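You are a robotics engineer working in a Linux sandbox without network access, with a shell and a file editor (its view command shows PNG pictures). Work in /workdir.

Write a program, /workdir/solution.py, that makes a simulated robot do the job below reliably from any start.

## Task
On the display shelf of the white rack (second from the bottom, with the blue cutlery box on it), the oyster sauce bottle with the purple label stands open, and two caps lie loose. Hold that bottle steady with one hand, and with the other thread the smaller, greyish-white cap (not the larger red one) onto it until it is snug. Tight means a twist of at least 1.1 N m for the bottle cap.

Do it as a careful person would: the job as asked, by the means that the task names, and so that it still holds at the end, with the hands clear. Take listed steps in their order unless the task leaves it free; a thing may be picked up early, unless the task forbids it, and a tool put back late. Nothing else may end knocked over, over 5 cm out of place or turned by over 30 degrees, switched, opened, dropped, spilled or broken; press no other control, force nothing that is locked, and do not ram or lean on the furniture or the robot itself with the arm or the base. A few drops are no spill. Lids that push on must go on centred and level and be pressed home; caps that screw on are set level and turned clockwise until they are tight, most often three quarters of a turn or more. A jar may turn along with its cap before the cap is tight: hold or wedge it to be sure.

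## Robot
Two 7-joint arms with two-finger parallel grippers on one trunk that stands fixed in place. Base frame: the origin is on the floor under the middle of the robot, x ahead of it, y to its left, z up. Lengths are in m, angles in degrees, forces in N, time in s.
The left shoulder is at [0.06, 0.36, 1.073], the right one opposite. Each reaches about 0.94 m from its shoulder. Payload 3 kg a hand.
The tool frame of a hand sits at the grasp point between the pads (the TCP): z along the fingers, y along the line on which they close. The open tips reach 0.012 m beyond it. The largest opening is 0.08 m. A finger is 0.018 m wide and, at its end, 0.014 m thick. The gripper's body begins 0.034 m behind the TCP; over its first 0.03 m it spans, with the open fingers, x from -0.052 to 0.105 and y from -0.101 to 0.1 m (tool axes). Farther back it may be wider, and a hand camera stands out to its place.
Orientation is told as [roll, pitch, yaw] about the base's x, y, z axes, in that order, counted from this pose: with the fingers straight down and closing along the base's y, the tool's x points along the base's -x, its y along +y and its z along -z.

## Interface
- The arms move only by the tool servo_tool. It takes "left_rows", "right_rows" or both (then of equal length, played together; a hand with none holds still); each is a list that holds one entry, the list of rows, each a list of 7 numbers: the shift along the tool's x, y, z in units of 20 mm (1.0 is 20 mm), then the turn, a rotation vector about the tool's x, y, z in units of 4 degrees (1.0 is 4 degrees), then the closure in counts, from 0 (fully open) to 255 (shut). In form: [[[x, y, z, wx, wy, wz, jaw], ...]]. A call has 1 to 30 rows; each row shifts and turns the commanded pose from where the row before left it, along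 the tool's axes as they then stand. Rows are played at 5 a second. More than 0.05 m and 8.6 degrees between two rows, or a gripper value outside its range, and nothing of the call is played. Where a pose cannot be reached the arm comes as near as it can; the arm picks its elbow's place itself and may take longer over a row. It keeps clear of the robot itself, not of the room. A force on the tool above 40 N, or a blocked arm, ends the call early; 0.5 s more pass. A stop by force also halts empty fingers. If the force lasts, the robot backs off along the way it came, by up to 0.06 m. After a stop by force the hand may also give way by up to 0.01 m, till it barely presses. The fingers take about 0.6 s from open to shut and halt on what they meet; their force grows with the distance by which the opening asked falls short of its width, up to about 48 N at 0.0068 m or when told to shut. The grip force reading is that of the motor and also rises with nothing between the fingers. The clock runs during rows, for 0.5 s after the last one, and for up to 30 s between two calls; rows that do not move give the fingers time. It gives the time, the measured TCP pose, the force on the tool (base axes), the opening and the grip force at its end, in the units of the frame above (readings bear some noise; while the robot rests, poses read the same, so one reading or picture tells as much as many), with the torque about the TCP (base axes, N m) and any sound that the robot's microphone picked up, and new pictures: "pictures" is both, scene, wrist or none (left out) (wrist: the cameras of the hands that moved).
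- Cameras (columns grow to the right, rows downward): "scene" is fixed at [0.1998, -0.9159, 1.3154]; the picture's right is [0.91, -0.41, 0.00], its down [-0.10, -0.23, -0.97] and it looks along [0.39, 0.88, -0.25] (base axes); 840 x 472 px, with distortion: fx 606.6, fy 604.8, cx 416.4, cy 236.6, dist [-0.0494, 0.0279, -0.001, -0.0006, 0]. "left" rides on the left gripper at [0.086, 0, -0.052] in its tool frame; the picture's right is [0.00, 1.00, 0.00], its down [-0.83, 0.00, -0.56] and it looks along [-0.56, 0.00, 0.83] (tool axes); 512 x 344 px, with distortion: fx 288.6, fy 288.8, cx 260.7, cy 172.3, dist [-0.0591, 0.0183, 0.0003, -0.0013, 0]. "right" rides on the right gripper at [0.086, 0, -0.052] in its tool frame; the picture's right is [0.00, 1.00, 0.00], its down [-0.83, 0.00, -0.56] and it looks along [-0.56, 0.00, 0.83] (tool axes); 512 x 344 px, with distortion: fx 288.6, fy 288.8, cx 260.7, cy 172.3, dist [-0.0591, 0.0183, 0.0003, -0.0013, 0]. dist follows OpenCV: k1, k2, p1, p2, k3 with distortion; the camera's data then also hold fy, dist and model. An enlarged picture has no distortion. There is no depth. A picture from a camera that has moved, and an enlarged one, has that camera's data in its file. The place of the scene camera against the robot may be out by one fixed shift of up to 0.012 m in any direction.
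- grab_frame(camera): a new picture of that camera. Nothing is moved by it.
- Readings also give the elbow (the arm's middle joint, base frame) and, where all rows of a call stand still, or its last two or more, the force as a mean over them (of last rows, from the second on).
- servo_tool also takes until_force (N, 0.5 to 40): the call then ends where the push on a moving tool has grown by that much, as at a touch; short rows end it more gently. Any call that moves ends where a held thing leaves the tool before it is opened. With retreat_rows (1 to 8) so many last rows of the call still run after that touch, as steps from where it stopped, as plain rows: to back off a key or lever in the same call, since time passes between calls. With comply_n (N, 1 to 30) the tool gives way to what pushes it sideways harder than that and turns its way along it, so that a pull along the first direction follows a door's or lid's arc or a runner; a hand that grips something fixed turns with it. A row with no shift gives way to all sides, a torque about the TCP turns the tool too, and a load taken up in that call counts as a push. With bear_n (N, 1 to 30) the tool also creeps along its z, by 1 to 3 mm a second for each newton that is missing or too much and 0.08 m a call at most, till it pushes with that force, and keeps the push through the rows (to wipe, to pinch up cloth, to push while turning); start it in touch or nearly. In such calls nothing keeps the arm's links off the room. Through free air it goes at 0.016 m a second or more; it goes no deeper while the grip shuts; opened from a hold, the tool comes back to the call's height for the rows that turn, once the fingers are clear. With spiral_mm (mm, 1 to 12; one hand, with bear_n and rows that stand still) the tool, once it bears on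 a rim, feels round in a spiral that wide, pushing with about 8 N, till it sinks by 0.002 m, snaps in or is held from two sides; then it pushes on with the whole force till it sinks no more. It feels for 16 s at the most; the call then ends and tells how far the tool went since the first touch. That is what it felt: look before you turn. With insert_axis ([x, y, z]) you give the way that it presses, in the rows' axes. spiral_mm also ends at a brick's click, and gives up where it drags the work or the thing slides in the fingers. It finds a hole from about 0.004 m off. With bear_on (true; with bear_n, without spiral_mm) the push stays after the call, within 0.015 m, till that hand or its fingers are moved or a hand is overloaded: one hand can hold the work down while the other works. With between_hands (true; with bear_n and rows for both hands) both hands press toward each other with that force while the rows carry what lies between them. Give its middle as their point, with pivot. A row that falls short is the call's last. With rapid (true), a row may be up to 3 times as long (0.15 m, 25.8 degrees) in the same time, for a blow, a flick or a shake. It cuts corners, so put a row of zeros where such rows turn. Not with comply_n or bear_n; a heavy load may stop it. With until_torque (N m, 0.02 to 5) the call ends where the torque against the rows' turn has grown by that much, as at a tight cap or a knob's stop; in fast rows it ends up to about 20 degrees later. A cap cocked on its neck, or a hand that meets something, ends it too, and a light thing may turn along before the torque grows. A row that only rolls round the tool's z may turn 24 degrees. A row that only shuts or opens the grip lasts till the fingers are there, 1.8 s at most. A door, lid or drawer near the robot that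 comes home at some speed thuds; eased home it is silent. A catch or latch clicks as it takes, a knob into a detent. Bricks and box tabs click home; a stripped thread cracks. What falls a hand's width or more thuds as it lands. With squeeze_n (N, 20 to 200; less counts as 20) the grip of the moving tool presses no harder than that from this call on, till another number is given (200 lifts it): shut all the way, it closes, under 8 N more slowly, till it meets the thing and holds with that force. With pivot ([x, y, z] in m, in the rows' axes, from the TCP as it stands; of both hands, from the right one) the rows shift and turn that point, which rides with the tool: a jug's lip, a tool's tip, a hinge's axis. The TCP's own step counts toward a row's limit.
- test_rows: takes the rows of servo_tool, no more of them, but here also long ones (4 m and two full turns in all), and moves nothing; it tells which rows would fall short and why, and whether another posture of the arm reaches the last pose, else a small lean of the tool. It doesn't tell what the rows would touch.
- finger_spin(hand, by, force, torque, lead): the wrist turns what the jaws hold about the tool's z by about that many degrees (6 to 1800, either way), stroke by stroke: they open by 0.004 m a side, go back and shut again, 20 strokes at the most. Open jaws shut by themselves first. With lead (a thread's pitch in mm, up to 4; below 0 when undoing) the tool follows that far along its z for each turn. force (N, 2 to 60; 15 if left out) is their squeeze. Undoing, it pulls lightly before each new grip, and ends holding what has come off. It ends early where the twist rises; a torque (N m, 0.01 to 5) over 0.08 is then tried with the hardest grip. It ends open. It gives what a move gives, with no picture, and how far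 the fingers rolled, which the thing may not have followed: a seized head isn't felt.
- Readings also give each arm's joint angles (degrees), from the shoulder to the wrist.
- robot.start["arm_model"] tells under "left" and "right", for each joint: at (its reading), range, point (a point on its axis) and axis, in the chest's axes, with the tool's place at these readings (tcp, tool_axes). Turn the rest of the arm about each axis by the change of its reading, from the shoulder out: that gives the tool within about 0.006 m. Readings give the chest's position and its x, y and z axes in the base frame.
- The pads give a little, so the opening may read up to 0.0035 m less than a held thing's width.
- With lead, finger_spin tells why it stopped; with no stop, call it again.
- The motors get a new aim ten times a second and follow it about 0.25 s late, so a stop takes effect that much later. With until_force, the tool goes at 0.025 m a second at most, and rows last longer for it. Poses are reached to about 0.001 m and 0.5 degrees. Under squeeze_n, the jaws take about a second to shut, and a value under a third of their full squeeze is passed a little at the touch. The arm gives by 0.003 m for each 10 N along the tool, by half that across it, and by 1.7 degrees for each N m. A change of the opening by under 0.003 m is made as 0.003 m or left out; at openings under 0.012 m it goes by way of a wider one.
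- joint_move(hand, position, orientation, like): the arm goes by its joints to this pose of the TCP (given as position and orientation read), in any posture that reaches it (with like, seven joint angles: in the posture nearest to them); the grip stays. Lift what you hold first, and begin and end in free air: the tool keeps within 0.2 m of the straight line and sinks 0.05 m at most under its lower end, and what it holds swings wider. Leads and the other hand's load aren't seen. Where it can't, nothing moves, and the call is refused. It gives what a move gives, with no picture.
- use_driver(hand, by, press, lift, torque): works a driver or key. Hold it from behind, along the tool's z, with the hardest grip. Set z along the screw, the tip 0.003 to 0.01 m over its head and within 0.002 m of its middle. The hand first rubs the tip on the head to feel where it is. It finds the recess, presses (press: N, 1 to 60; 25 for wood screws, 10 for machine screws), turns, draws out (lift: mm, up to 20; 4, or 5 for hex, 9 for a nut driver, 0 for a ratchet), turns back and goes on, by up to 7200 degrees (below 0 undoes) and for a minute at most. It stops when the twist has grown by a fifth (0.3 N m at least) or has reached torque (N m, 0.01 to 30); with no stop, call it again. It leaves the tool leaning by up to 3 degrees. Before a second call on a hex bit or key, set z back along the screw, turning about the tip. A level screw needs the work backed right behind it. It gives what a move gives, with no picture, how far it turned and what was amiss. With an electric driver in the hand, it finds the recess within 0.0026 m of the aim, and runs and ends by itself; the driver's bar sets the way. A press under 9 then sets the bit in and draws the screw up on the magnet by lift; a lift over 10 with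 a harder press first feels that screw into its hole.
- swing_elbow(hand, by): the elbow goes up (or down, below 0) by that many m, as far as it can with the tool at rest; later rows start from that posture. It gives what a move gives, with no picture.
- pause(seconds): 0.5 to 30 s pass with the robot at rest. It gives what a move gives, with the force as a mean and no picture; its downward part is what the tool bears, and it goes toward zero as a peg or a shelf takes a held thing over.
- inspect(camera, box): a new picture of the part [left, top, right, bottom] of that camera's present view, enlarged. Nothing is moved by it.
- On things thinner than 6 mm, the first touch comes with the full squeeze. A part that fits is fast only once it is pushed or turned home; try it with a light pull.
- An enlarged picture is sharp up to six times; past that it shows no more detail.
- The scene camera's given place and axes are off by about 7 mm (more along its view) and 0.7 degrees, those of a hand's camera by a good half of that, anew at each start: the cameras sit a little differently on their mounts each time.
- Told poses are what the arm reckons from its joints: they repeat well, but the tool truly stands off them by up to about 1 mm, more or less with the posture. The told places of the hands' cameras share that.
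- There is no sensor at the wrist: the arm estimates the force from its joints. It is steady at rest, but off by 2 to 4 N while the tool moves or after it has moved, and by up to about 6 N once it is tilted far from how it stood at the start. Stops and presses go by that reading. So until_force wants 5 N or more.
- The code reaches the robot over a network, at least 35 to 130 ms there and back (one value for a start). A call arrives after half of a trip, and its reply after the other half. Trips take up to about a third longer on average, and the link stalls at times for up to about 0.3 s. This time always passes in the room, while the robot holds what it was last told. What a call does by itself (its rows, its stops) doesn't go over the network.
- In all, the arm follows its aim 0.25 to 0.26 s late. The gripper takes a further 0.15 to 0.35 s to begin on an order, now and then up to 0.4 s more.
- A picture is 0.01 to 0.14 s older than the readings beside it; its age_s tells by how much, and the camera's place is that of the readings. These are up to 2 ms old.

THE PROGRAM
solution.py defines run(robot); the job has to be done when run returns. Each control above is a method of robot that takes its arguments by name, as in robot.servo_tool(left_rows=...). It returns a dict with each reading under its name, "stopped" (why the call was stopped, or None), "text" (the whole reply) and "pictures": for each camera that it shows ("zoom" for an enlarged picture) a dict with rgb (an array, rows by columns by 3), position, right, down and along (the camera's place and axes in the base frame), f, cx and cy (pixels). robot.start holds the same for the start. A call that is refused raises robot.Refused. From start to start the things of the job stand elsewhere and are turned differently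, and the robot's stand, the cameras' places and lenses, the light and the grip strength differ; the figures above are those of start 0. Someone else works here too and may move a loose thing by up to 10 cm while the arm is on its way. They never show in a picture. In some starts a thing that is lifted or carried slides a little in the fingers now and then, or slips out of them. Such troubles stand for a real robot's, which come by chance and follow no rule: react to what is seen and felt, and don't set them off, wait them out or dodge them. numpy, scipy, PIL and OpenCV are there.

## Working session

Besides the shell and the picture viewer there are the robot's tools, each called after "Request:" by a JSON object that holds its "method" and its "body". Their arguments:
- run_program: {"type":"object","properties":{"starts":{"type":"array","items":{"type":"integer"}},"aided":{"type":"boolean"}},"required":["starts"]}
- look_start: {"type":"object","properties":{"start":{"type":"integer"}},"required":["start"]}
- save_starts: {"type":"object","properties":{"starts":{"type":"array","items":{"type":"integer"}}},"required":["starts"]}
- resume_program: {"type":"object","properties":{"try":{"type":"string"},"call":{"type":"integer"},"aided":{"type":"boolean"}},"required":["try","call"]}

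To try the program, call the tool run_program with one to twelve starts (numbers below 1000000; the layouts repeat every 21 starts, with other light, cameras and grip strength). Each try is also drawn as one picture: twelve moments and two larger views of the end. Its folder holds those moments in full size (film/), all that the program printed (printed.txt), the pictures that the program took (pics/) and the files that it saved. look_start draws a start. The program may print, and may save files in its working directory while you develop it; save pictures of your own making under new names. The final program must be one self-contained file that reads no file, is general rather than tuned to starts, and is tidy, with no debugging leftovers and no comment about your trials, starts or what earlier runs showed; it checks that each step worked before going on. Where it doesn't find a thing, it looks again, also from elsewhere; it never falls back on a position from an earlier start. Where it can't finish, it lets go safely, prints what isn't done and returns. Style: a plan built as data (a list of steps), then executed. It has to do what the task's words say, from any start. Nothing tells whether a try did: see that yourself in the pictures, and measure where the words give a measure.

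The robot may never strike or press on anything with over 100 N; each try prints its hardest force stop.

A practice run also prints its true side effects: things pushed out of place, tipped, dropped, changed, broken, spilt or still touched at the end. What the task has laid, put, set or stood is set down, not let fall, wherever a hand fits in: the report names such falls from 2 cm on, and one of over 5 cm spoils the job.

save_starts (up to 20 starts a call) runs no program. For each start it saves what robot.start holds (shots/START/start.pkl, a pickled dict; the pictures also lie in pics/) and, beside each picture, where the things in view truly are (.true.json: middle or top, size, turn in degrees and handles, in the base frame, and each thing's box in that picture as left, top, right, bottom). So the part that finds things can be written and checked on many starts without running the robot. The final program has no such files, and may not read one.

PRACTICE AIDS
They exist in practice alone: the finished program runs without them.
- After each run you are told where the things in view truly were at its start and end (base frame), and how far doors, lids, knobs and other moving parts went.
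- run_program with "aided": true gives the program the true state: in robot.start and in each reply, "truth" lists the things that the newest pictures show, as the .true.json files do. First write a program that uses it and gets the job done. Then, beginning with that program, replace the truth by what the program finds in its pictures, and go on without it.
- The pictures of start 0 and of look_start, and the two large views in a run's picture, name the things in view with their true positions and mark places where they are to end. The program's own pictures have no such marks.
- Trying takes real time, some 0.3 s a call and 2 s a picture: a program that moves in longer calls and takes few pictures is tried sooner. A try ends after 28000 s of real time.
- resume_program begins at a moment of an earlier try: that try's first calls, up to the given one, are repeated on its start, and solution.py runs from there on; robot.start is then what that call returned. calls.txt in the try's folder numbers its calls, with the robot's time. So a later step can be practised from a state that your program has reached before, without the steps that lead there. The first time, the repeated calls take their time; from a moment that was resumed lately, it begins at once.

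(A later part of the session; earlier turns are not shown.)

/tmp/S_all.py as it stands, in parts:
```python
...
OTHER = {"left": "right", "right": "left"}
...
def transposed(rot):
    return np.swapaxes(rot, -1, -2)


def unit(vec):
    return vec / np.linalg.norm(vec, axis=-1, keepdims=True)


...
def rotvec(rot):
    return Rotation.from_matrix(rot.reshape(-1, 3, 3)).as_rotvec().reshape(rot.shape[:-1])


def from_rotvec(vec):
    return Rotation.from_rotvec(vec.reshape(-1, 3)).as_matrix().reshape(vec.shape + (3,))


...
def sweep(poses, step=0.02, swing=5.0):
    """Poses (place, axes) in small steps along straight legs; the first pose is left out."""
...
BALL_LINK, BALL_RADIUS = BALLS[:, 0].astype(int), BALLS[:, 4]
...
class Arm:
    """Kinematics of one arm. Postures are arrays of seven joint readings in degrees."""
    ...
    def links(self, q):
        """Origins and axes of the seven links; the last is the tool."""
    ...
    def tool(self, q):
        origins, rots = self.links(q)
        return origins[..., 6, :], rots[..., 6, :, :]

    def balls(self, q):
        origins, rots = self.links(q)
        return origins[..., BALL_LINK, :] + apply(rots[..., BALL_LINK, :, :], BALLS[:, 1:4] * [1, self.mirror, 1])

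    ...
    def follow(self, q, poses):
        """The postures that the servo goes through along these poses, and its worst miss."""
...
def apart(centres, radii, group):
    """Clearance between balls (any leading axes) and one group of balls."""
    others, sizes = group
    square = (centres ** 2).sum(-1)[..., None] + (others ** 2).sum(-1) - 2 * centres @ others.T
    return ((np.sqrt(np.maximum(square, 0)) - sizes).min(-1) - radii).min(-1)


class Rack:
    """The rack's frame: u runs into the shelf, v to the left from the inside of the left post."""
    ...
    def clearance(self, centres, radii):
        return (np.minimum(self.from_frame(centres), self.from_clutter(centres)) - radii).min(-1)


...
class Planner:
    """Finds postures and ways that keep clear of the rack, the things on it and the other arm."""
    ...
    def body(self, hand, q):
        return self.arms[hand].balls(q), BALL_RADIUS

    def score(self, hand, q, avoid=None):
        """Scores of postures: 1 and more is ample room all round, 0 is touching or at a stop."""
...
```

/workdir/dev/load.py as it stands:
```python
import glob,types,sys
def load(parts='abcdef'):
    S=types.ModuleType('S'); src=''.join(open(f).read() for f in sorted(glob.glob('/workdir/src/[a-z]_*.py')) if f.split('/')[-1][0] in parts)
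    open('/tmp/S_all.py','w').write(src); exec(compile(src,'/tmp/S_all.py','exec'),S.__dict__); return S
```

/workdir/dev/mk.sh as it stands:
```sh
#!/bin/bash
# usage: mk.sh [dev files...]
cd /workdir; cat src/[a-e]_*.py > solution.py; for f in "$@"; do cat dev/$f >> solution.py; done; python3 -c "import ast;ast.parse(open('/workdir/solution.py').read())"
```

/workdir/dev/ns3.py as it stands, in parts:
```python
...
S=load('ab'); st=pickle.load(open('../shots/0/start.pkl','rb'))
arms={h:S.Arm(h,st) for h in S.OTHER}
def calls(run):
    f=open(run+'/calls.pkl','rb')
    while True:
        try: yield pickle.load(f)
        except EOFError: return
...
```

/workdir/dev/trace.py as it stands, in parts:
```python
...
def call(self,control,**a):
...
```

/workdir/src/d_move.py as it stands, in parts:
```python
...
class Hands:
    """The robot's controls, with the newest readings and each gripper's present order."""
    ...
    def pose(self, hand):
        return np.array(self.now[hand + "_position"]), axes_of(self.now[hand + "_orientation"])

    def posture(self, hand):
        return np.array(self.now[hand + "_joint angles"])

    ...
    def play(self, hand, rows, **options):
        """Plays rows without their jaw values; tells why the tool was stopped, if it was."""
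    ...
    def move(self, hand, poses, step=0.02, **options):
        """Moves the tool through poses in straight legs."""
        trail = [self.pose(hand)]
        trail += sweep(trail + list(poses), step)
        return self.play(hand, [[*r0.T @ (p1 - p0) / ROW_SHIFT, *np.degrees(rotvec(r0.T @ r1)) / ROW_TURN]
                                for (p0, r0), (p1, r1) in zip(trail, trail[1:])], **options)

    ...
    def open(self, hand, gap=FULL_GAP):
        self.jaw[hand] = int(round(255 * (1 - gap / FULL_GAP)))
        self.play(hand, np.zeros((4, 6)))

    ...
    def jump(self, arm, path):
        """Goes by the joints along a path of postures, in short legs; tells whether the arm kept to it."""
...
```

```bash
cd /workdir; cat > dev/exp10.py <<'E'
def run(robot):
    H=Hands(robot); arms={h:Arm(h,robot.start) for h in OTHER}; arm=arms['right']
    rack=Rack(0,0.70,5.0); P=Planner(arms,rack)
    def show(tag,ref=None):
        q=H.posture('right'); print(tag,q.round(1),'ez %.3f'%arm.links(q)[0][2,2],'' if ref is None else (q-ref).round(1),flush=True); return q
    def go(q):
        q=np.array(q,float); best=None
        for q1 in np.arange(-90,91,5):
            q[0]=q1; s=min(P.score('right',q,P.body('left',H.posture('left')))*0+rack.clearance(arm.balls(q)[4:],BALL_RADIUS[4:]),apart(arm.balls(q),BALL_RADIUS,P.body('left',H.posture('left'))),arm.balls(q)[4:,0].min()+.3)
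            if best is None or min(s,.12)-.0002*abs(q1-30)>best[0]: best=(min(s,.12)-.0002*abs(q1-30),q.copy())
        q=best[1]; print('== goal',q,'room %.2f'%best[0])
        path=[H.posture('right'),q]; H.jump(arm,path); show('jm',q)
        for _ in range(2): H.jump(arm,[H.posture('right'),q]); show('jm again',q)
        return q
    for q in ([0,85,-80,100,120,60,0],[0,60,-70,100,155,80,0],[0,50,-60,100,100,40,105],[0,84,-82,112,152,40,98],[0,55,-70,100,90,60,0]):
        try:
            go(q); r=show('start')
            H.play('right',[[0]*6]*10); r=show('still',r)
            for k in range(2):
                H.play('right',[[0,0,.1*(-1)**i,0,0,0] for i in range(10)]); r=show('wiggle',r)
            for k in range(2):
                for s in (1,-1):
                    p,a=H.pose('right'); tr,_=arm.follow(r,sweep([(p,a),(p+s*.05*unit(a[:,2]*[1,1,0]),a)]))
                    H.move('right',[(p+s*.05*unit(a[:,2]*[1,1,0]),a)],0.02 if k else 0.005); r=show('fwd%d rows %d'%(s,3 if k else 10),tr[-1])
            for by in (-.02,-.02,-.02,.02):
                p0=H.pose('right')[0]; rep=H.call('swing_elbow',hand='right',by=by); r=show('swing %.2f tcp %s'%(by,((H.pose('right')[0]-p0)*1000).round(1)),r); 
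            print(rep['text'][:200].replace('\n',' | '))
            H.play('right',[[0,0,.1*(-1)**i,0,0,0] for i in range(10)]); r=show('wiggle',r)
        except Trouble as e: print('trouble',e)
E
dev/mk.sh trace.py exp10.py
```

```text
(no output)
```

Request:
{"method": "run_program", "body": {"starts": [20], "aided": true}}

```text
start 20: the program ran to its end; ended at 141 s after 86 calls; force stops 0; side effects: none; picture: runs/028_start20/film.png
truly, at the start (base frame, m): oyster sauce bottle middle [0.738, -0.029, 0.89], turned -27.0 degrees; magnetic price tag middle [0.697, -0.036, 1.215], turned -90.0 degrees; magnetic price tag middle [0.697, 0.2, 1.215], turned -90.0 degrees; magnetic price tag middle [0.697, 0.082, 1.215], turned -90.0 degrees; oyster sauce bottle middle [0.786, -0.158, 1.326], turned -100.0 degrees; oyster sauce bottle middle [0.783, -0.271, 1.326], turned -89.0 degrees; rice vinegar bottle middle [0.784, -0.04, 1.357], turned -77.0 degrees; sugar jar middle [0.788, -0.391, 1.283], turned -88.0 degrees; bottle cap middle [0.786, -0.158, 1.413], turned -100.0 degrees; light soy sauce bottle middle [0.785, 0.196, 1.357], turned -77.0 degrees; jar lid middle [0.788, -0.391, 1.324], turned -88.0 degrees; bottle cap middle [0.783, -0.271, 1.413], turned -89.0 degrees; dark soy sauce bottle middle [0.788, 0.084, 1.357], turned -89.0 degrees; jar lid middle [0.77, -0.3, 0.81], turned -90.0 degrees; rice vinegar bottle middle [0.892, -0.04, 1.357], turned -87.0 degrees; msg seasoning jar middle [0.783, -0.508, 1.307], turned -85.0 degrees
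truly, at the end (base frame, m): oyster sauce bottle middle [0.738, -0.029, 0.89], turned -27.0 degrees; magnetic price tag middle [0.697, 0.2, 1.215], turned -90.0 degrees; magnetic price tag middle [0.697, 0.082, 1.215], turned -90.0 degrees; magnetic price tag middle [0.697, -0.036, 1.215], turned -90.0 degrees; light soy sauce bottle middle [0.785, 0.196, 1.357], turned -77.0 degrees; dark soy sauce bottle middle [0.788, 0.084, 1.357], turned -89.0 degrees; rice vinegar bottle middle [0.784, -0.04, 1.357], turned -77.0 degrees; magnetic price tag middle [0.697, -0.626, 1.215], turned -90.0 degrees
] ez 1.109 [ 0.5  2.7 -1.2  0.4  0.1  1.2  2.6]
swing -0.02 tcp [-0.2  0.1  0.2] [ 20.1  85.1 -82.5 112.2 151.8  40.8  99.2] ez 1.089 [ 0.7  4.  -1.6  0.5  0.3  1.8  3.7]
swing 0.02 tcp [-0.2 -0.1 -0.1] [ 19.6  82.  -81.2 111.8 151.6  39.4  96.3] ez 1.104 [-0.5 -3.1  1.3 -0.4 -0.2 -1.4 -2.9]
clock: 109.6 | left_position: [0.462, 0.1479, 1.1366] | left_orientation: [0.0, 0.0, 0.0] | left_contact_force: [0.3, -1.0, -0.3] | left_torque: [0.15, 0.15, 0.02] | left_finger_gap: 0.0801 | left_grip_force: 0.1
wiggle [ 18.7  77.9 -79.4 111.2 151.4  37.5  92.3] ez 1.124 [-0.9 -4.1  1.8 -0.6 -0.2 -1.9 -4. ]
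== goal [  0.  55. -70. 100.  90.  60.   0.] room 0.11
jm [ -0.1  54.7 -69.7  99.9  89.6  59.7   0.1] ez 1.232 [-0.1 -0.3  0.3 -0.1 -0.4 -0.3  0.1]
jm again [ -1.   53.  -67.9 100.   88.   58.1   0.1] ez 1.238 [-1.  -2.   2.1  0.  -2.  -1.9  0.1]
jm again [ -1.   53.  -67.9 100.   88.   58.1   0.1] ez 1.238 [-1.  -2.   2.1  0.  -2.  -1.9  0.1]
start [ -1.   53.  -67.9 100.   88.   58.1   0.1] ez 1.238 
still [ -1.   53.  -67.9 100.   88.   58.1   0.1] ez 1.238 [0. 0. 0. 0. 0. 0. 0.]
wiggle [ -1.   52.9 -67.8 100.   88.   58.    0. ] ez 1.239 [ 0.  -0.1  0.1  0.   0.  -0.1 -0.1]
wiggle [ -1.   52.8 -67.7 100.   87.8  57.9   0.1] ez 1.239 [ 0.  -0.1  0.1  0.  -0.2 -0.1  0.1]
fwd1 rows 10 [ -5.3  56.9 -64.7  89.7  86.8  57.8   6.5] ez 1.216 [-0.2 -0.7  0.7  0.1 -0.7 -0.5 -0. ]
fwd-1 rows 10 [ -1.7  51.3 -66.3 100.2  86.5  56.6   0. ] ez 1.245 [-0.4 -0.7  0.7  0.1 -0.6 -0.6 -0.2]
fwd1 rows 3 [ -5.6  56.5 -64.3  89.8  86.3  57.6   6.5] ez 1.218 [ 0.1  0.3 -0.4 -0.   0.1  0.4  0.2]
fwd-1 rows 3 [ -1.2  52.  -67.  100.4  87.5  57.1  -0.2] ez 1.242 [ 0.3  0.4 -0.4  0.2  0.9  0.2 -0.4]
swing -0.02 tcp [-0.5 -0.4  0. ] [  1.   56.9 -71.9 100.3  91.8  61.7  -0.2] ez 1.224 [ 2.2  4.9 -4.9 -0.1  4.3  4.6  0. ]
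swing -0.02 tcp [ 0.1 -0.2  0.2] [  2.8  62.6 -76.9 100.4  96.7  66.6   0.2] ez 1.202 [ 1.8  5.7 -5.   0.1  4.9  4.9  0.4]
swing -0.02 tcp [ 0.2  0.1 -0.1] [  4.   68.2 -81.3 100.6 101.4  71.5   0.8] ez 1.179 [ 1.2  5.6 -4.4  0.2  4.7  4.9  0.6]
swing 0.02 tcp [ 0.  -0.1  0.6] [  3.   63.4 -77.6 100.4  97.4  67.4   0.3] ez 1.199 [-1.  -4.8  3.7 -0.2 -4.  -4.1 -0.5]
clock: 138.8 | left_position: [0.4619, 0.1479, 1.1367] | left_orientation: [0.0, 0.0, 0.0] | left_contact_force: [-0.7, 0.4, 0.4] | left_torque: [0.14, 0.0, 0.25] | left_finger_gap: 0.0801 | left_grip_force: 0.0 | 
wiggle [  3.1  63.3 -77.6 100.5  97.3  67.4   0.3] ez 1.199 [ 0.1 -0.1  0.   0.1 -0.1  0.   0. ]
```

```bash
cd /workdir; sed 's/  */ /g' runs/028_start20/printed.txt
```

```text
== goal [ 5. 85. -80. 100. 120. 60. 0.] room 0.11
jm [ 5. 85.3 -80.2 99.9 120.2 60.2 0.2] ez 1.085 [ 0. 0.3 -0.2 -0.1 0.2 0.2 0.2]
jm again [ 5.1 85.3 -80.1 100. 120.4 60.1 0. ] ez 1.085 [ 0.1 0.3 -0.1 0. 0.4 0.1 0. ]
jm again [ 5.1 85.3 -80.1 100. 120.4 60.1 0. ] ez 1.085 [ 0.1 0.3 -0.1 0. 0.4 0.1 0. ]
start [ 5.1 85.3 -80.1 100. 120.4 60.1 0. ] ez 1.085 
still [ 5.1 85.3 -80.1 100. 120.4 60.1 0. ] ez 1.085 [0. 0. 0. 0. 0. 0. 0.]
wiggle [ 4.4 81.9 -77.8 99.8 118.1 57.5 -1.4] ez 1.100 [-0.7 -3.4 2.3 -0.2 -2.3 -2.6 -1.4]
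wiggle [ 4.4 81.8 -77.8 99.8 118.1 57.4 -1.4] ez 1.101 [ 0. -0.1 0. 0. 0. -0.1 0. ]
fwd1 rows 10 [ -3.1 81.9 -75.2 86.7 113.3 53.5 4.2] ez 1.097 [-0.9 -2.9 2.8 -0.5 -2.6 -2.4 -1. ]
fwd-1 rows 10 [ 3.5 78.4 -75.2 99.4 115.7 54.6 -2.7] ez 1.116 [ 0.1 0. -0. -0. 0. -0. 0.1]
fwd1 rows 3 [ -3.3 81.2 -74.6 86.7 112.5 53. 4.1] ez 1.100 [-0.3 -0.7 0.6 -0. -0.8 -0.4 -0. ]
fwd-1 rows 3 [ 3.4 77.9 -74.8 99.5 115.6 54.2 -3.1] ez 1.118 [ 0.2 0.3 -0.2 0.2 0.8 0.1 -0.2]
swing -0.02 tcp [-0.4 -0.2 0.5] [ 4.3 81.5 -77.5 99.8 117.8 57.1 -1.5] ez 1.102 [ 0.9 3.6 -2.7 0.3 2.2 2.9 1.6]
swing -0.02 tcp [ 0. -0.1 -0.3] [ 4.9 84.4 -79.5 100. 119.8 59.4 -0.4] ez 1.089 [ 0.6 2.9 -2. 0.2 2. 2.3 1.1]
swing -0.02 tcp [0.2 0.1 0.1] [ 5.6 87.5 -81.6 100.4 121.9 61.8 0.9] ez 1.075 [ 0.7 3.1 -2.1 0.4 2.1 2.4 1.3]
swing 0.02 tcp [-0.1 -0.1 0.1] [ 5.1 85.1 -80. 100.1 120.3 59.9 -0.1] ez 1.086 [-0.5 -2.4 1.6 -0.3 -1.6 -1.9 -1. ]
clock: 27.2 | left_position: [0.462, 0.1479, 1.1366] | left_orientation: [0.0, 0.0, 0.0] | left_contact_force: [1.1, -0.2, -0.1] | left_torque: [0.14, 0.13, 0.01] | left_finger_gap: 0.0801 | left_grip_force: 0.1 | 
wiggle [ 4.4 81.8 -77.6 99.7 118. 57.3 -1.4] ez 1.101 [-0.7 -3.3 2.4 -0.4 -2.3 -2.6 -1.3]
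== goal [ -5. 60. -70. 100. 155. 80. 0.] room 0.11
jm [ -6.9 56. -66.4 99.7 151.6 78.2 -3.1] ez 1.222 [-1.9 -4. 3.6 -0.3 -3.4 -1.8 -3.1]
jm again [ -7.1 55.9 -66.2 99.7 151.8 78.3 -2.9] ez 1.223 [-2.1 -4.1 3.8 -0.3 -3.2 -1.7 -2.9]
jm again [ -7.1 55.9 -66.2 99.7 151.8 78.3 -2.9] ez 1.223 [-2.1 -4.1 3.8 -0.3 -3.2 -1.7 -2.9]
start [ -7.1 55.9 -66.2 99.7 151.8 78.3 -2.9] ez 1.223 
still [ -7.1 55.9 -66.2 99.7 151.8 78.3 -2.9] ez 1.223 [0. 0. 0. 0. 0. 0. 0.]
wiggle [-10.9 50.1 -59.9 99. 146.9 75.3 -7. ] ez 1.244 [-3.8 -5.8 6.3 -0.7 -4.9 -3. -4.1]
wiggle [-11.1 49.9 -59.7 99. 146.7 75.2 -7.1] ez 1.245 [-0.2 -0.2 0.2 0. -0.2 -0.1 -0.1]
fwd1 rows 10 [-14.2 54.1 -56. 88.4 148.4 69.1 -5. ] ez 1.221 [-0.7 -0.9 1.3 0.1 -0.8 -0.4 -0.8]
fwd-1 rows 10 [-12.4 48.2 -57.5 98.7 145.3 74.2 -8.3] ez 1.251 [-0.5 -0.7 0.9 -0.4 -0.5 -0.6 -0.3]
fwd1 rows 3 [-14.6 53.9 -55.6 88.1 148.1 68.8 -5.1] ez 1.222 [ 0.1 0.3 -0.4 0.1 0.3 0.2 0.2]
fwd-1 rows 3 [-12.1 48.7 -58.2 98.9 145.7 74.5 -8.1] ez 1.249 [ 0.2 0.1 -0.2 0. 0.2 -0. 0. ]
swing -0.02 tcp [ 0.2 -0.1 -0.1] [ -8.5 53.4 -63.8 99.4 149.7 77.1 -4.6] ez 1.232 [ 3.6 4.7 -5.6 0.5 4. 2.6 3.5]
swing -0.02 tcp [ 0. 0. -0.1] [ -5.6 58.7 -68.8 99.9 154.1 79.5 -0.9] ez 1.212 [ 2.9 5.3 -5. 0.5 4.4 2.4 3.7]
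swing -0.02 tcp [0. 0. 0.] [ -3.2 64.6 -73.6 100.4 158.9 81.7 3.3] ez 1.188 [ 2.4 5.9 -4.8 0.5 4.8 2.2 4.2]
swing 0.02 tcp [0.1 0. 0.2] [ -5.2 59.7 -69.7 100. 155. 80. -0.2] ez 1.208 [-2. -4.9 3.9 -0.4 -3.9 -1.7 -3.5]
clock: 53.9 | left_position: [0.4619, 0.148, 1.1366] | left_orientation: [0.0, 0.0, 0.0] | left_contact_force: [1.1, -0.1, -0.3] | left_torque: [0.09, 0.28, 0.07] | left_finger_gap: 0.0801 | left_grip_force: 0.0 | 
wiggle [-10.7 50.5 -60.4 98.9 147.2 75.5 -6.7] ez 1.243 [-5.5 -9.2 9.3 -1.1 -7.8 -4.5 -6.5]
== goal [ -5. 50. -60. 100. 100. 40. 105.] room 0.11
jm [ -6.6 48.3 -57.6 99.7 98.5 38.6 104.7] ez 1.250 [-1.6 -1.7 2.4 -0.3 -1.5 -1.4 -0.3]
jm again [ -6.6 48.3 -57.6 99.8 98.6 38.6 104.5] ez 1.250 [-1.6 -1.7 2.4 -0.2 -1.4 -1.4 -0.5]
jm again [ -6.6 48.3 -57.6 99.8 98.6 38.6 104.5] ez 1.250 [-1.6 -1.7 2.4 -0.2 -1.4 -1.4 -0.5]
start [ -6.6 48.3 -57.6 99.8 98.6 38.6 104.5] ez 1.250 
still [ -6.6 48.3 -57.6 99.8 98.6 38.6 104.5] ez 1.250 [0. 0. 0. 0. 0. 0. 0.]
wiggle [ -6.5 48.1 -57.6 100. 98.5 38.5 104.4] ez 1.251 [ 0.1 -0.2 0. 0.2 -0.1 -0.1 -0.1]
wiggle [ -6.7 48.1 -57.4 99.8 98.4 38.4 104.4] ez 1.251 [-0.2 0. 0.2 -0.2 -0.1 -0.1 0. ]
fwd1 rows 10 [-11.7 54.5 -55.4 88.3 95.4 39.2 112.3] ez 1.218 [-0.3 -0.4 0.5 0.1 -0.5 -0.3 -0. ]
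fwd-1 rows 10 [ -7.4 47.1 -56.1 99.9 97.8 37.4 104.1] ez 1.254 [-0.3 -0.4 0.7 -0.1 -0.2 -0.5 -0.1]
fwd1 rows 3 [-11.6 54.7 -55.6 88.2 95.4 39.4 112.5] ez 1.218 [ 0.3 0.5 -0.9 -0.1 0.3 0.8 0.3]
fwd-1 rows 3 [ -7.2 47.1 -56.3 100.1 98.1 37.5 103.9] ez 1.255 [-0.3 -0.6 0.7 0.2 0.1 -0.6 -0.5]
swing -0.02 tcp [-0.1 -0.5 0.4] [ -3.5 52. -62.6 100.3 101.9 42.3 105.1] ez 1.238 [ 3.7 4.9 -6.3 0.2 3.8 4.8 1.2]
swing -0.02 tcp [0. 0. 0.] [ -0.4 57.3 -68.4 100.7 106. 47.2 106.4] ez 1.218 [ 3.1 5.3 -5.8 0.4 4.1 4.9 1.3]
swing -0.02 tcp [0.2 0. 0. ] [ 1.9 62.7 -73.4 101.1 109.9 51.9 108. ] ez 1.197 [ 2.3 5.4 -5. 0.4 3.9 4.7 1.6]
swing 0.02 tcp [0.1 0.2 0.1] [ -0.1 57.8 -68.9 100.7 106.4 47.7 106.6] ez 1.216 [-2. -4.9 4.5 -0.4 -3.5 -4.2 -1.4]
clock: 83.5 | left_position: [0.4619, 0.148, 1.1367] | left_orientation: [0.0, 0.0, 0.0] | left_contact_force: [0.0, 1.3, 0.2] | left_torque: [0.07, -0.02, 0.15] | left_finger_gap: 0.0801 | left_grip_force: 0.1 | l
wiggle [ -0.1 57.8 -68.9 100.7 106.4 47.7 106.5] ez 1.216 [ 0. 0. 0. 0. 0. 0. -0.1]
== goal [ 20. 84. -82. 112. 152. 40. 98.] room 0.12
jm [ 19. 78.9 -79.9 111.3 151.4 37.9 93.4] ez 1.120 [-1. -5.1 2.1 -0.7 -0.6 -2.1 -4.6]
jm again [ 19. 78.9 -79.9 111.3 151.4 38. 93.4] ez 1.120 [-1. -5.1 2.1 -0.7 -0.6 -2. -4.6]
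jm again [ 19. 78.9 -79.9 111.3 151.4 38. 93.4] ez 1.120 [-1. -5.1 2.1 -0.7 -0.6 -2. -4.6]
start [ 19. 78.9 -79.9 111.3 151.4 38. 93.4] ez 1.120 
still [ 19. 78.9 -79.9 111.3 151.4 38. 93.4] ez 1.120 [0. 0. 0. 0. 0. 0. 0.]
wiggle [ 19. 78.8 -79.9 111.4 151.4 38. 93.2] ez 1.120 [ 0. -0.1 0. 0.1 0. 0. -0.2]
wiggle [ 18.9 78.6 -79.8 111.3 151.4 37.8 93.1] ez 1.121 [-0.1 -0.2 0.1 -0.1 0. -0.2 -0.1]
fwd1 rows 10 [ 10.2 76.8 -76.4 98.8 148.1 32.8 93.5] ez 1.126 [-0.9 -3.6 2.2 -0.5 -0.3 -1.7 -3.5]
fwd-1 rows 10 [ 18.2 75. -78.2 110.9 151.2 36.3 89.5] ez 1.138 [ 0.2 0.4 -0.2 0. 0. 0.1 0.4]
fwd1 rows 3 [ 10.3 77.2 -76.6 98.9 148. 32.9 94. ] ez 1.124 [-0. 0.2 -0. -0. -0.1 -0.1 0.4]
fwd-1 rows 3 [ 18.2 75.2 -78.3 111. 151.4 36.5 89.6] ez 1.138 [ 0. 0.2 -0. 0.1 0.3 0.3 -0. ]
swing -0.02 tcp [0.5 0.2 0.3] [ 18.9 78.4 -79.7 111.3 151.4 37.8 92.9] ez 1.122 [ 0.7 3.2 -1.4 0.3 0. 1.3 3.3]
swing -0.02 tcp [ 0. 0. -0.1] [ 19.4 81.1 -80.9 111.7 151.5 39. 95.5] ez 1.109 [ 0.5 2.7 -1.2 0.4 0.1 1.2 2.6]
swing -0.02 tcp [-0.2 0.1 0.2] [ 20.1 85.1 -82.5 112.2 151.8 40.8 99.2] ez 1.089 [ 0.7 4. -1.6 0.5 0.3 1.8 3.7]
swing 0.02 tcp [-0.2 -0.1 -0.1] [ 19.6 82. -81.2 111.8 151.6 39.4 96.3] ez 1.104 [-0.5 -3.1 1.3 -0.4 -0.2 -1.4 -2.9]
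clock: 109.6 | left_position: [0.462, 0.1479, 1.1366] | left_orientation: [0.0, 0.0, 0.0] | left_contact_force: [0.3, -1.0, -0.3] | left_torque: [0.15, 0.15, 0.02] | left_finger_gap: 0.0801 | left_grip_force: 0.1
wiggle [ 18.7 77.9 -79.4 111.2 151.4 37.5 92.3] ez 1.124 [-0.9 -4.1 1.8 -0.6 -0.2 -1.9 -4. ]
== goal [ 0. 55. -70. 100. 90. 60. 0.] room 0.11
jm [ -0.1 54.7 -69.7 99.9 89.6 59.7 0.1] ez 1.232 [-0.1 -0.3 0.3 -0.1 -0.4 -0.3 0.1]
jm again [ -1. 53. -67.9 100. 88. 58.1 0.1] ez 1.238 [-1. -2. 2.1 0. -2. -1.9 0.1]
jm again [ -1. 53. -67.9 100. 88. 58.1 0.1] ez 1.238 [-1. -2. 2.1 0. -2. -1.9 0.1]
start [ -1. 53. -67.9 100. 88. 58.1 0.1] ez 1.238 
still [ -1. 53. -67.9 100. 88. 58.1 0.1] ez 1.238 [0. 0. 0. 0. 0. 0. 0.]
wiggle [ -1. 52.9 -67.8 100. 88. 58. 0. ] ez 1.239 [ 0. -0.1 0.1 0. 0. -0.1 -0.1]
wiggle [ -1. 52.8 -67.7 100. 87.8 57.9 0.1] ez 1.239 [ 0. -0.1 0.1 0. -0.2 -0.1 0.1]
fwd1 rows 10 [ -5.3 56.9 -64.7 89.7 86.8 57.8 6.5] ez 1.216 [-0.2 -0.7 0.7 0.1 -0.7 -0.5 -0. ]
fwd-1 rows 10 [ -1.7 51.3 -66.3 100.2 86.5 56.6 0. ] ez 1.245 [-0.4 -0.7 0.7 0.1 -0.6 -0.6 -0.2]
fwd1 rows 3 [ -5.6 56.5 -64.3 89.8 86.3 57.6 6.5] ez 1.218 [ 0.1 0.3 -0.4 -0. 0.1 0.4 0.2]
fwd-1 rows 3 [ -1.2 52. -67. 100.4 87.5 57.1 -0.2] ez 1.242 [ 0.3 0.4 -0.4 0.2 0.9 0.2 -0.4]
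swing -0.02 tcp [-0.5 -0.4 0. ] [ 1. 56.9 -71.9 100.3 91.8 61.7 -0.2] ez 1.224 [ 2.2 4.9 -4.9 -0.1 4.3 4.6 0. ]
swing -0.02 tcp [ 0.1 -0.2 0.2] [ 2.8 62.6 -76.9 100.4 96.7 66.6 0.2] ez 1.202 [ 1.8 5.7 -5. 0.1 4.9 4.9 0.4]
swing -0.02 tcp [ 0.2 0.1 -0.1] [ 4. 68.2 -81.3 100.6 101.4 71.5 0.8] ez 1.179 [ 1.2 5.6 -4.4 0.2 4.7 4.9 0.6]
swing 0.02 tcp [ 0. -0.1 0.6] [ 3. 63.4 -77.6 100.4 97.4 67.4 0.3] ez 1.199 [-1. -4.8 3.7 -0.2 -4. -4.1 -0.5]
clock: 138.8 | left_position: [0.4619, 0.1479, 1.1367] | left_orientation: [0.0, 0.0, 0.0] | left_contact_force: [-0.7, 0.4, 0.4] | left_torque: [0.14, 0.0, 0.25] | left_finger_gap: 0.0801 | left_grip_force: 0.0 | 
wiggle [ 3.1 63.3 -77.6 100.5 97.3 67.4 0.3] ez 1.199 [ 0.1 -0.1 0. 0.1 -0.1 0. 0. ]
```

```bash
cd /workdir/dev; cat > ns7.py <<'E'
from ns3 import *
import itertools
from S_follow import *
D=pickle.load(open('/tmp/ns.pkl','rb'))
for n,c,a,b,af,stp in calls('../runs/028_start20'):
    if c=='servo_tool': D.append(('exp',n,'right',np.array(a['right_rows'][0]),b['right'][0],af['right'][0],0,0))
use=[]
for d in D:
    arm=arms[d[2]]; m=np.minimum(np.minimum(d[4],d[5])-arm.low,arm.high-np.maximum(d[4],d[5]))
    if m[[0,1,2,4,5]].min()<21 and np.abs(d[3][:,:6]).max()>0.01: use.append(d)
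print(len(use))
def poses_of(arm,d):
    p,r=arm.tool(d[4]); out=[]
    for row in d[3]:
        p=p+r@row[:3]*.02; r=r@S.from_rotvec(np.radians(row[3:6]*4)); out.append((p,r))
    return out
def err(K,m0,cap,show=False,mask=(1,1,1,1,1,1,0)):
    e=[]
    for d in use:
        arm=arms[d[2]]; tr=follow(S,arm,d[4],poses_of(arm,d),K,m0,cap,np.array(mask))
        e.append(np.linalg.norm(arm.balls(tr[-1])-arm.balls(d[5]),axis=-1).max()*1000)
        if show and e[-1]>9: print(d[0],d[1],len(d[3]),d[4].round(),d[5].round(),(d[5]-tr[-1]).round(),'%.0f mm'%e[-1])
    e=np.array(e); return 'rms %.1f p90 %.1f max %.0f'%(np.sqrt((e**2).mean()),np.percentile(e,90),e.max())
print('none',err(0,17,5))
for K,m0,cap in [(2,17.2,5),(5,17.2,5),(10,17.2,5),(20,17.2,5),(40,17.2,5),(20,17.2,3),(20,17.2,10),(20,17.2,2)]: print(K,m0,cap,err(K,m0,cap),flush=True)
print('q7',err(20,17.2,5,mask=(1,)*7)); print('no q4',err(20,17.2,5,mask=(1,1,1,0,1,1,0))); print('no q6',err(20,17.2,5,mask=(1,1,1,1,1,0,0)))
err(20,17.2,5,True)
E
cat > S_follow.py <<'E'
import numpy as np
def follow(S,self,q,poses,K,m0,cap,mask):
    q=np.array(q,float); trail=[q]
    sign=np.where(np.arange(7)%2,1,self.mirror)[:,None]
    for place,axes in poses:
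        for it in range(4):
            origins,rots=self.links(q); tcp=origins[...,6,:]
            error=np.concatenate([place-tcp,S.rotvec(axes@S.transposed(rots[...,6,:,:]))],-1)
            pins=np.stack([rots[...,k,:,1 if k%2 else 2] for k in range(7)],-2)*sign
            pivots=origins[...,[0,0,0,3,4,4,6],:]
            rates=np.concatenate([np.cross(pins,tcp[...,None,:]-pivots),pins],-1)
            inv=rates@np.linalg.inv(S.transposed(rates)@rates+1e-5*np.eye(6))
            step=np.degrees(inv@error)
            if it==1:
                n=np.linalg.svd(rates.T)[2][-1]
                g=(q-np.clip(q,self.low+m0,self.high-m0))*mask
                step=step-n*np.clip(K*(n@g)/(1+K*(n*n*(g!=0)).sum()),-cap,cap)
            q=q+np.clip(step,-30,30)
        trail.append(q)
    return np.array(trail)
E
python3 ns7.py
```

```text
218
none rms 10.9 p90 11.9 max 62
2 17.2 5 rms 6.9 p90 10.8 max 29
5 17.2 5 rms 10.6 p90 16.6 max 51
10 17.2 5 rms 14.2 p90 23.5 max 54
20 17.2 5 rms 17.3 p90 27.6 max 57
40 17.2 5 rms 19.8 p90 31.7 max 74
20 17.2 3 rms 13.5 p90 24.4 max 48
20 17.2 10 rms 21.1 p90 36.5 max 104
20 17.2 2 rms 11.0 p90 19.8 max 37
q7 rms 16.5 p90 26.8 max 57
no q4 rms 17.0 p90 26.8 max 57
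no q6 rms 15.7 p90 25.6 max 62
start50 161 3 [ -18.   46.   58.  126.  -49.  -16. -190.] [ -13.   40.   50.  125.  -42.  -21. -187.] [ 2. -2. -4. -1. -8. -1.  9.] 19 mm
start50 162 2 [ -13.   40.   50.  125.  -42.  -21. -187.] [  -6.   37.   42.  123.  -33.  -25. -187.] [ 3. -1. -4. -1. -6. -1.  7.] 15 mm
start50 163 3 [  -6.   37.   42.  123.  -33.  -25. -187.] [   1.   36.   35.  118.  -26.  -24. -186.] [ 4. -1. -6. -1. -9. -0. 11.] 23 mm
start50 164 3 [   1.   36.   35.  118.  -26.  -24. -186.] [  10.   36.   25.  113.  -16.  -24. -187.] [ 4. -2. -7. -0. -7. -1. 10.] 19 mm
start50 165 3 [  10.   36.   25.  113.  -16.  -24. -187.] [  18.   39.   16.  106.   -7.  -22. -187.] [ 2. -0. -4. -0. -5.  0.  6.] 12 mm
start50 185 7 [  19.   38.   14.  107.  -10.  -23. -183.] [  -1.   34.   36.  122.  -39.  -26. -178.] [ 11.  -5. -16.  -3. -20.  -3.  25.] 51 mm
start50 186 5 [  -1.   34.   36.  122.  -39.  -26. -178.] [ -15.   43.   52.  123.  -64.  -19. -172.] [  4.  -3.  -6.  -4. -17.  -3.  19.] 39 mm
start50 187 3 [ -15.   43.   52.  123.  -64.  -19. -172.] [ -21.   34.   57.  133.  -64.  -22. -170.] [ 4. -3. -5. -2. -7. -3.  8.] 19 mm
start50 194 6 [ -21.   34.   57.  133.  -64.  -22. -170.] [ -50.   40.   73.  144.  -79.  -17. -168.] [  2.  -3.  -3.  -3. -11.  -3.  12.] 24 mm
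start50 374 5 [ -41.   40.   72.  143.  -56.  -17. -185.] [ -28.   38.   66.  136.  -51.  -18. -185.] [ 2. -2. -3. -1. -8. -1.  8.] 17 mm
start50 382 5 [ -19.   46.   59.  126.  -51.  -15. -187.] [  -6.   36.   42.  124.  -35.  -24. -184.] [  5.  -3.  -9.  -2. -14.  -1.  16.] 34 mm
start50 383 7 [  -6.   36.   42.  124.  -35.  -24. -184.] [  17.   38.   17.  107.   -5.  -23. -189.] [ 4. -1. -7.  0. -9. -0. 12.] 24 mm
start50 392 10 [  24.   67.  -17.   54.   15.    1. -177.] [  28.   47.  -13.   94.   12.  -19. -178.] [ 0.  1. -1.  0. -2. -1.  3.] 11 mm
start51 53 4 [ 89.  70. -81. 116. 147.  81.  76.] [ 87.  72. -80. 112. 152.  63.  82.] [ 3. 10. -5.  1.  5.  4.  7.] 55 mm
start51 54 3 [ 87.  72. -80. 112. 152.  63.  82.] [ 90.  73. -80. 115. 155.  50.  86.] [ 3. 10. -5.  1.  1.  4.  9.] 54 mm
start51 56 3 [ 91.  74. -80. 116. 158.  35.  90.] [ 88.  74. -80. 118. 158.  36.  90.] [ -2.  -9.   3.  -1.   1.  -3. -10.] 53 mm
start51 57 3 [ 88.  74. -80. 118. 158.  36.  90.] [ 84.  74. -80. 118. 158.  37.  90.] [-2. -9.  3. -1. -0. -4. -9.] 51 mm
start51 58 3 [ 84.  74. -80. 118. 158.  37.  90.] [ 80.  75. -80. 119. 159.  39.  89.] [-1. -7.  2. -1.  1. -2. -8.] 40 mm
start51 60 3 [ 80.  75. -80. 119. 159.  39.  89.] [ 75.  76. -80. 118. 158.  39.  90.] [-1. -5.  2. -0. -0. -2. -5.] 28 mm
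start51 62 3 [ 75.  76. -80. 118. 158.  39.  90.] [ 70.  76. -80. 117. 159.  39.  90.] [-0. -3.  1. -0.  0. -1. -3.] 14 mm
start51 66 3 [ 64.  77. -80. 115. 158.  39.  91.] [ 58.  78. -79. 111. 158.  38.  92.] [ 1.  2. -1.  0.  0.  1.  2.] 12 mm
start51 70 2 [ 49.  77. -76.  98. 156.  33.  92.] [ 47.  77. -75.  95. 155.  32.  93.] [ 1.  3. -2.  0.  0.  1.  3.] 17 mm
start51 71 5 [ 47.  77. -75.  95. 155.  32.  93.] [ 39.  76. -72.  84. 151.  27.  93.] [ 1.  3. -3.  1.  0.  2.  4.] 18 mm
start56 68 3 [  42.   18.   21.  119.  -42.  -19. -155.] [  63.   23.    1.  118.  -21.  -22. -166.] [ 4.  0. -6. -1. -5. -0.  6.] 12 mm
start56 69 3 [  63.   23.    1.  118.  -21.  -22. -166.] [  74.   30.   -9.  114.   -8.  -24. -170.] [ 2.  0. -3.  0. -4. -0.  5.] 12 mm
start56 98 9 [  86.   71.  -63.   83.   33.    8. -145.] [  85.   46.  -38.  102.   18.  -16. -163.] [ 1.  0. -1.  1. -4. -0.  5.] 10 mm
start56 99 7 [  85.   46.  -38.  102.   18.  -16. -163.] [  83.   39.  -24.  109.   13.  -22. -171.] [ -4.  -1.   7.  -0.   9.   0. -11.] 23 mm
start56 101 7 [  82.   38.  -17.  108.    3.  -23. -170.] [  45.   18.   17.  119.  -43.  -19. -153.] [  9.  -1. -11.  -2. -11.  -1.  12.] 25 mm
start56 108 6 [  45.   18.   18.  119.  -43.  -19. -153.] [  42.    5.   15.  138.  -46.  -28. -150.] [ 23.  -0. -24.  -1.  -2.  -2.   4.] 28 mm
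start57 136 3 [  -8.   38.   62.  134.  -57.  -18. -180.] [   7.   35.   50.  128.  -44.  -23. -182.] [ 3. -2. -5. -2. -8. -2. 10.] 21 mm
start57 137 3 [   7.   35.   50.  128.  -44.  -23. -182.] [  20.   36.   39.  121.  -32.  -24. -184.] [ 3. -1. -6. -1. -9. -1. 10.] 23 mm
start57 138 3 [  20.   36.   39.  121.  -32.  -24. -184.] [  35.   38.   27.  112.  -19.  -23. -186.] [ 4. -1. -6. -1. -7. -0. 10.] 20 mm
start57 139 3 [  35.   38.   27.  112.  -19.  -23. -186.] [  34.   37.   24.  112.  -18.  -24. -184.] [ 4. -1. -7. -1. -8. -0. 10.] 20 mm
start57 140 3 [  34.   37.   24.  112.  -18.  -24. -184.] [  32.   37.   24.  111.  -14.  -24. -187.] [ 2. -1. -4. -0. -5. -0.  6.] 13 mm
start57 141 3 [  32.   37.   24.  111.  -14.  -24. -187.] [  33.   37.   20.  110.  -11.  -24. -186.] [ 4. -1. -5. -0. -5. -1.  7.] 15 mm
start57 144 3 [  44.   38.    7.  106.    3.  -24. -187.] [  57.   41.   -8.  100.   18.  -20. -187.] [-2. -0.  3. -0.  3.  0. -4.] 9 mm
start57 146 3 [  57.   41.   -8.  100.   18.  -20. -187.] [  65.   42.  -19.  102.   28.  -21. -186.] [-2. -0.  3. -1.  5. -1. -6.] 11 mm
start57 148 3 [  65.   42.  -19.  102.   28.  -21. -186.] [  72.   44.  -29.  104.   37.  -19. -184.] [-2. -1.  3. -1.  5. -0. -7.] 15 mm
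start57 162 4 [  60.   42.  -17.  100.   28.  -20. -188.] [  57.   42.   -9.   99.   19.  -20. -187.] [-2. -0.  3. -0.  4. -0. -5.] 10 mm
start57 163 5 [  57.   42.   -9.   99.   19.  -20. -187.] [  33.   37.   18.  109.  -15.  -24. -183.] [ 2. -0. -3. -0. -4. -0.  5.] 10 mm
start57 166 7 [  36.   38.   25.  110.  -24.  -23. -180.] [  35.   37.   15.  108.  -19.  -24. -177.] [  8.  -2. -12.  -1. -15.  -1.  19.] 39 mm
start57 169 7 [  63.   43.  -22.  101.   17.  -20. -175.] [  78.   60.  -54.   93.   44.   -3. -168.] [ 1.  1. -1. -1.  6.  1. -5.] 12 mm
start58 80 11 [ -93.   65.   70.  159.   40.   38. -146.] [ -78.   81.   72.  157.   49.   17. -153.] [ -3.   7.  -1.   2. -11.  -6.   8.] 42 mm
start58 231 6 [ -55.   69.   81.  138. -145.   -4. -118.] [ -47.   72.   80.  134. -140.    1. -122.] [-0.  1. -0.  1.  3.  1. -5.] 9 mm
start58 238 5 [ -77.   80.   72.  156.   48.   16. -152.] [ -92.   64.   70.  158.   39.   37. -145.] [-2.  4.  0.  1. -5. -3.  4.] 24 mm
start58 241 6 [ -39.   80.   77.  106. -140.    9. -122.] [ -32.   84.   78.   90. -139.   15. -122.] [-1.  3.  2.  1.  2.  2. -4.] 14 mm
start59 74 6 [ -38.   46.   85.  133. -146.   18.  -81.] [ -62.   48.   98.  150. -150.   17.  -80.] [-0. -3.  1. -1. -3. -2.  6.] 20 mm
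start60 87 3 [-42.  84.  84. 146.   7. -10.  82.] [-47.  85.  83. 147.   7. -14.  82.] [-0.  0.  2. -0.  8.  0. -6.] 15 mm
start60 88 3 [-47.  85.  83. 147.   7. -14.  82.] [-51.  85.  83. 144.   7. -12.  82.] [-0.  0.  1. -0.  7. -0. -6.] 12 mm
start60 92 3 [-54.  85.  82. 134.   8.  -6.  81.] [-54.  85.  82. 128.   9.  -5.  81.] [-0.  1. -1.  0. -6. -0.  5.] 11 mm
start60 94 4 [-54.  85.  82. 128.   9.  -5.  81.] [-53.  85.  82. 120.  10.  -3.  81.] [ -0.   1.  -1.   1. -12.  -0.  10.] 20 mm
start60 96 3 [-53.  85.  82. 120.  10.  -3.  81.] [-51.  86.  81. 112.   8.  -1.  83.] [ -1.   2.  -1.   1. -13.  -1.  11.] 22 mm
start60 98 3 [-51.  86.  81. 112.   8.  -1.  83.] [-48.  86.  80. 102.   9.   1.  83.] [ -0.   2.  -0.   0. -11.  -0.   9.] 18 mm
start60 100 3 [-48.  86.  80. 102.   9.   1.  83.] [-39.  86.  80.  93.   9.   2.  84.] [ -0.   2.   0.   1. -11.  -1.   9.] 18 mm
start60 102 2 [-39.  86.  80.  93.   9.   2.  84.] [-36.  86.  80.  90.  10.   2.  84.] [-0.  2.  1.  1. -8. -1.  6.] 14 mm
start60 103 4 [-36.  86.  80.  90.  10.   2.  84.] [-28.  87.  79.  80.   7.   5.  87.] [ -1.   4.   2.   1. -18.  -1.  13.] 26 mm
start60 105 3 [-28.  87.  79.  79.   7.   5.  87.] [-28.  85.  79.  80.   8.   5.  88.] [ -1.   2.   1.   0. -10.  -0.   8.] 16 mm
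start60 106 3 [-28.  85.  79.  80.   8.   5.  88.] [-37.  85.  80.  91.   8.   2.  86.] [ -1.   3.   1.   1. -10.  -1.   7.] 17 mm
start60 107 9 [-37.  85.  80.  91.   8.   2.  86.] [-5. 86. 75. 54. 10. 11. 90.] [ -2.   4.   6.   2. -15.  -2.   8.] 21 mm
start60 108 8 [-5. 86. 75. 54. 10. 11. 90.] [ 9. 87. 75. 54. 13. -6. 89.] [ -2.   4.   3.   3. -24.  -2.  19.] 41 mm
start60 109 6 [ 9. 87. 75. 54. 13. -6. 89.] [-12.  87.  83.  93.  12. -20.  84.] [ -1.   3.   6.  -0.  13.   0. -17.] 37 mm
start60 110 6 [-12.  87.  83.  93.  12. -20.  84.] [-31.  86.  84. 119.  11. -16.  82.] [ -0.   2.   5.  -0.  21.  -0. -21.] 44 mm
start60 111 9 [-31.  86.  84. 119.  11. -16.  82.] [-46.  86.  84. 146.  11. -14.  78.] [ -0.   2.   6.   0.  26.  -0. -23.] 47 mm
start60 300 11 [-23.  81.  85. 136.   4.   4.  88.] [-47.  84.  83. 147.   5. -14.  84.] [ 0.  0.  2. -0.  6. -0. -6.] 12 mm
start60 301 9 [-47.  84.  83. 147.   5. -14.  84.] [-31.  86.  83. 119.   8. -16.  85.] [ -0.   2.   5.   0.  19.   0. -19.] 39 mm
start60 302 6 [-31.  86.  83. 119.   8. -16.  85.] [-12.  87.  82.  93.  10. -21.  87.] [ -1.   4.   7.  -0.  14.  -0. -19.] 39 mm
start60 303 6 [-12.  87.  82.  93.  10. -21.  87.] [ 9. 86. 74. 54. 14. -6. 90.] [ 0. -1. -0. -0.  7.  0. -6.] 13 mm
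start60 304 8 [ 9. 86. 74. 54. 14. -6. 90.] [-5. 86. 75. 54.  9. 12. 91.] [ -2.   5.   7.   1. -17.  -1.  10.] 26 mm
start60 305 9 [-5. 86. 75. 54.  9. 12. 91.] [-37.  84.  80.  91.   8.   3.  87.] [ -1.   3.   1.   1. -13.  -0.  10.] 20 mm
start60 306 3 [-37.  84.  80.  91.   8.   3.  87.] [-28.  85.  79.  80.   9.   4.  88.] [-0.  2.  1.  0. -8. -1.  6.] 14 mm
start60 312 10 [-28.  86.  79.  80.   9.   4.  86.] [-47.  85.  81. 102.  10.   1.  83.] [ -1.   3.   0.   1. -17.  -1.  13.] 28 mm
start60 314 21 [-47.  85.  81. 102.  10.   1.  83.] [-48.  86.  84. 147.  12. -14.  77.] [ -0.  -1.  -3.   1. -13.  -0.  11.] 25 mm
start61 64 3 [ -60.   75.   75.  116. -140.    1. -123.] [ -59.   83.   79.  112. -143.   13. -121.] [-0.  2.  0.  0.  1.  0. -2.] 9 mm
start61 66 3 [ -59.   83.   79.  112. -143.   13. -121.] [ -55.   86.   82.  107. -149.   23. -115.] [-0.  3.  1.  1.  1.  2. -4.] 16 mm
start61 72 3 [ -41.   79.   77.   94. -155.   41.  -92.] [ -32.   79.   73.   78. -150.   34.  -95.] [-2.  5.  5.  1. -2.  2. -5.] 26 mm
start61 74 1 [ -32.   79.   73.   78. -150.   34.  -95.] [ -30.   80.   73.   75. -150.   33.  -96.] [-1.  2.  3.  1. -1.  1. -3.] 12 mm
start61 79 3 [ -29.   73.   68.   77. -146.   31.  -91.] [ -30.   73.   69.   82. -148.   29.  -90.] [-1.  3.  3.  0. -1.  1. -2.] 14 mm
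start61 80 6 [ -30.   73.   69.   82. -148.   29.  -90.] [ -50.   70.   75.  105. -157.   17.  -90.] [  3. -10.  -4.  -2.  -6.  -4.  15.] 57 mm
start61 81 8 [ -50.   70.   75.  105. -157.   17.  -90.] [ -60.   69.   72.  118. -142.  -10. -121.] [-0. -0. -1.  1.  5.  0. -6.] 12 mm
start61 83 9 [ -66.   66.   72.  129. -144.  -17. -122.] [ -59.   76.   82.  143. -142.    8. -124.] [-0.  2. -0.  1.  3.  2. -4.] 12 mm
start61 279 8 [ -60.   68.   72.  119. -137.  -11. -125.] [ -55.   86.   82.  108. -148.   24. -115.] [-1.  3.  1.  1.  1.  2. -4.] 18 mm
start61 281 3 [ -33.   81.   77.   84. -150.   33. -100.] [ -31.   78.   74.   77. -148.   33.  -97.] [-1.  2.  2.  0. -0.  1. -2.] 11 mm
start61 288 10 [ -19.   80.   67.   57. -140.   25. -101.] [ -37.   68.   69.   93. -151.   37.  -82.] [ -6.  10.  10.   2.  -2.   5. -10.] 56 mm
start61 290 5 [ -37.   68.   69.   93. -151.   37.  -82.] [ -50.   68.   74.  104. -160.   16.  -86.] [ 2. -6. -3. -1. -5. -2. 11.] 34 mm
start61 293 9 [ -67.   65.   73.  128. -146.  -17. -120.] [ -58.   75.   82.  142. -143.    6. -122.] [-0.  2. -0.  1.  3.  1. -4.] 10 mm
exp 26 11 [-11.  50. -60.  99. 147.  75.  -7.] [-14.  54. -56.  88. 148.  69.  -5.] [ 1.  1. -2.  0.  2.  1.  1.] 10 mm
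exp 58 10 [ 19.  79. -80. 111. 151.  38.  93.] [ 19.  79. -80. 111. 151.  38.  93.] [ 1.  5. -2.  1.  0.  2.  5.] 28 mm
exp 59 10 [ 19.  79. -80. 111. 151.  38.  93.] [ 19.  79. -80. 111. 151.  38.  93.] [ 1.  5. -2.  1.  0.  2.  5.] 26 mm
exp 60 10 [ 19.  79. -80. 111. 151.  38.  93.] [ 10.  77. -76.  99. 148.  33.  94.] [ 1.  3. -2.  1.  0.  2.  4.] 19 mm
exp 61 10 [ 10.  77. -76.  99. 148.  33.  94.] [ 18.  75. -78. 111. 151.  36.  90.] [ 1.  2. -1.  0.  0.  1.  2.] 13 mm
exp 62 3 [ 18.  75. -78. 111. 151.  36.  90.] [ 10.  77. -77.  99. 148.  33.  94.] [ 1.  2. -1.  0. -0.  1.  3.] 12 mm
exp 63 3 [ 10.  77. -77.  99. 148.  33.  94.] [ 18.  75. -78. 111. 151.  36.  90.] [ 0.  2. -1.  0.  0.  1.  1.] 9 mm
exp 68 10 [ 20.  82. -81. 112. 152.  39.  96.] [ 19.  78. -79. 111. 151.  38.  92.] [ 1.  4. -2.  0.  0.  2.  4.] 22 mm
```

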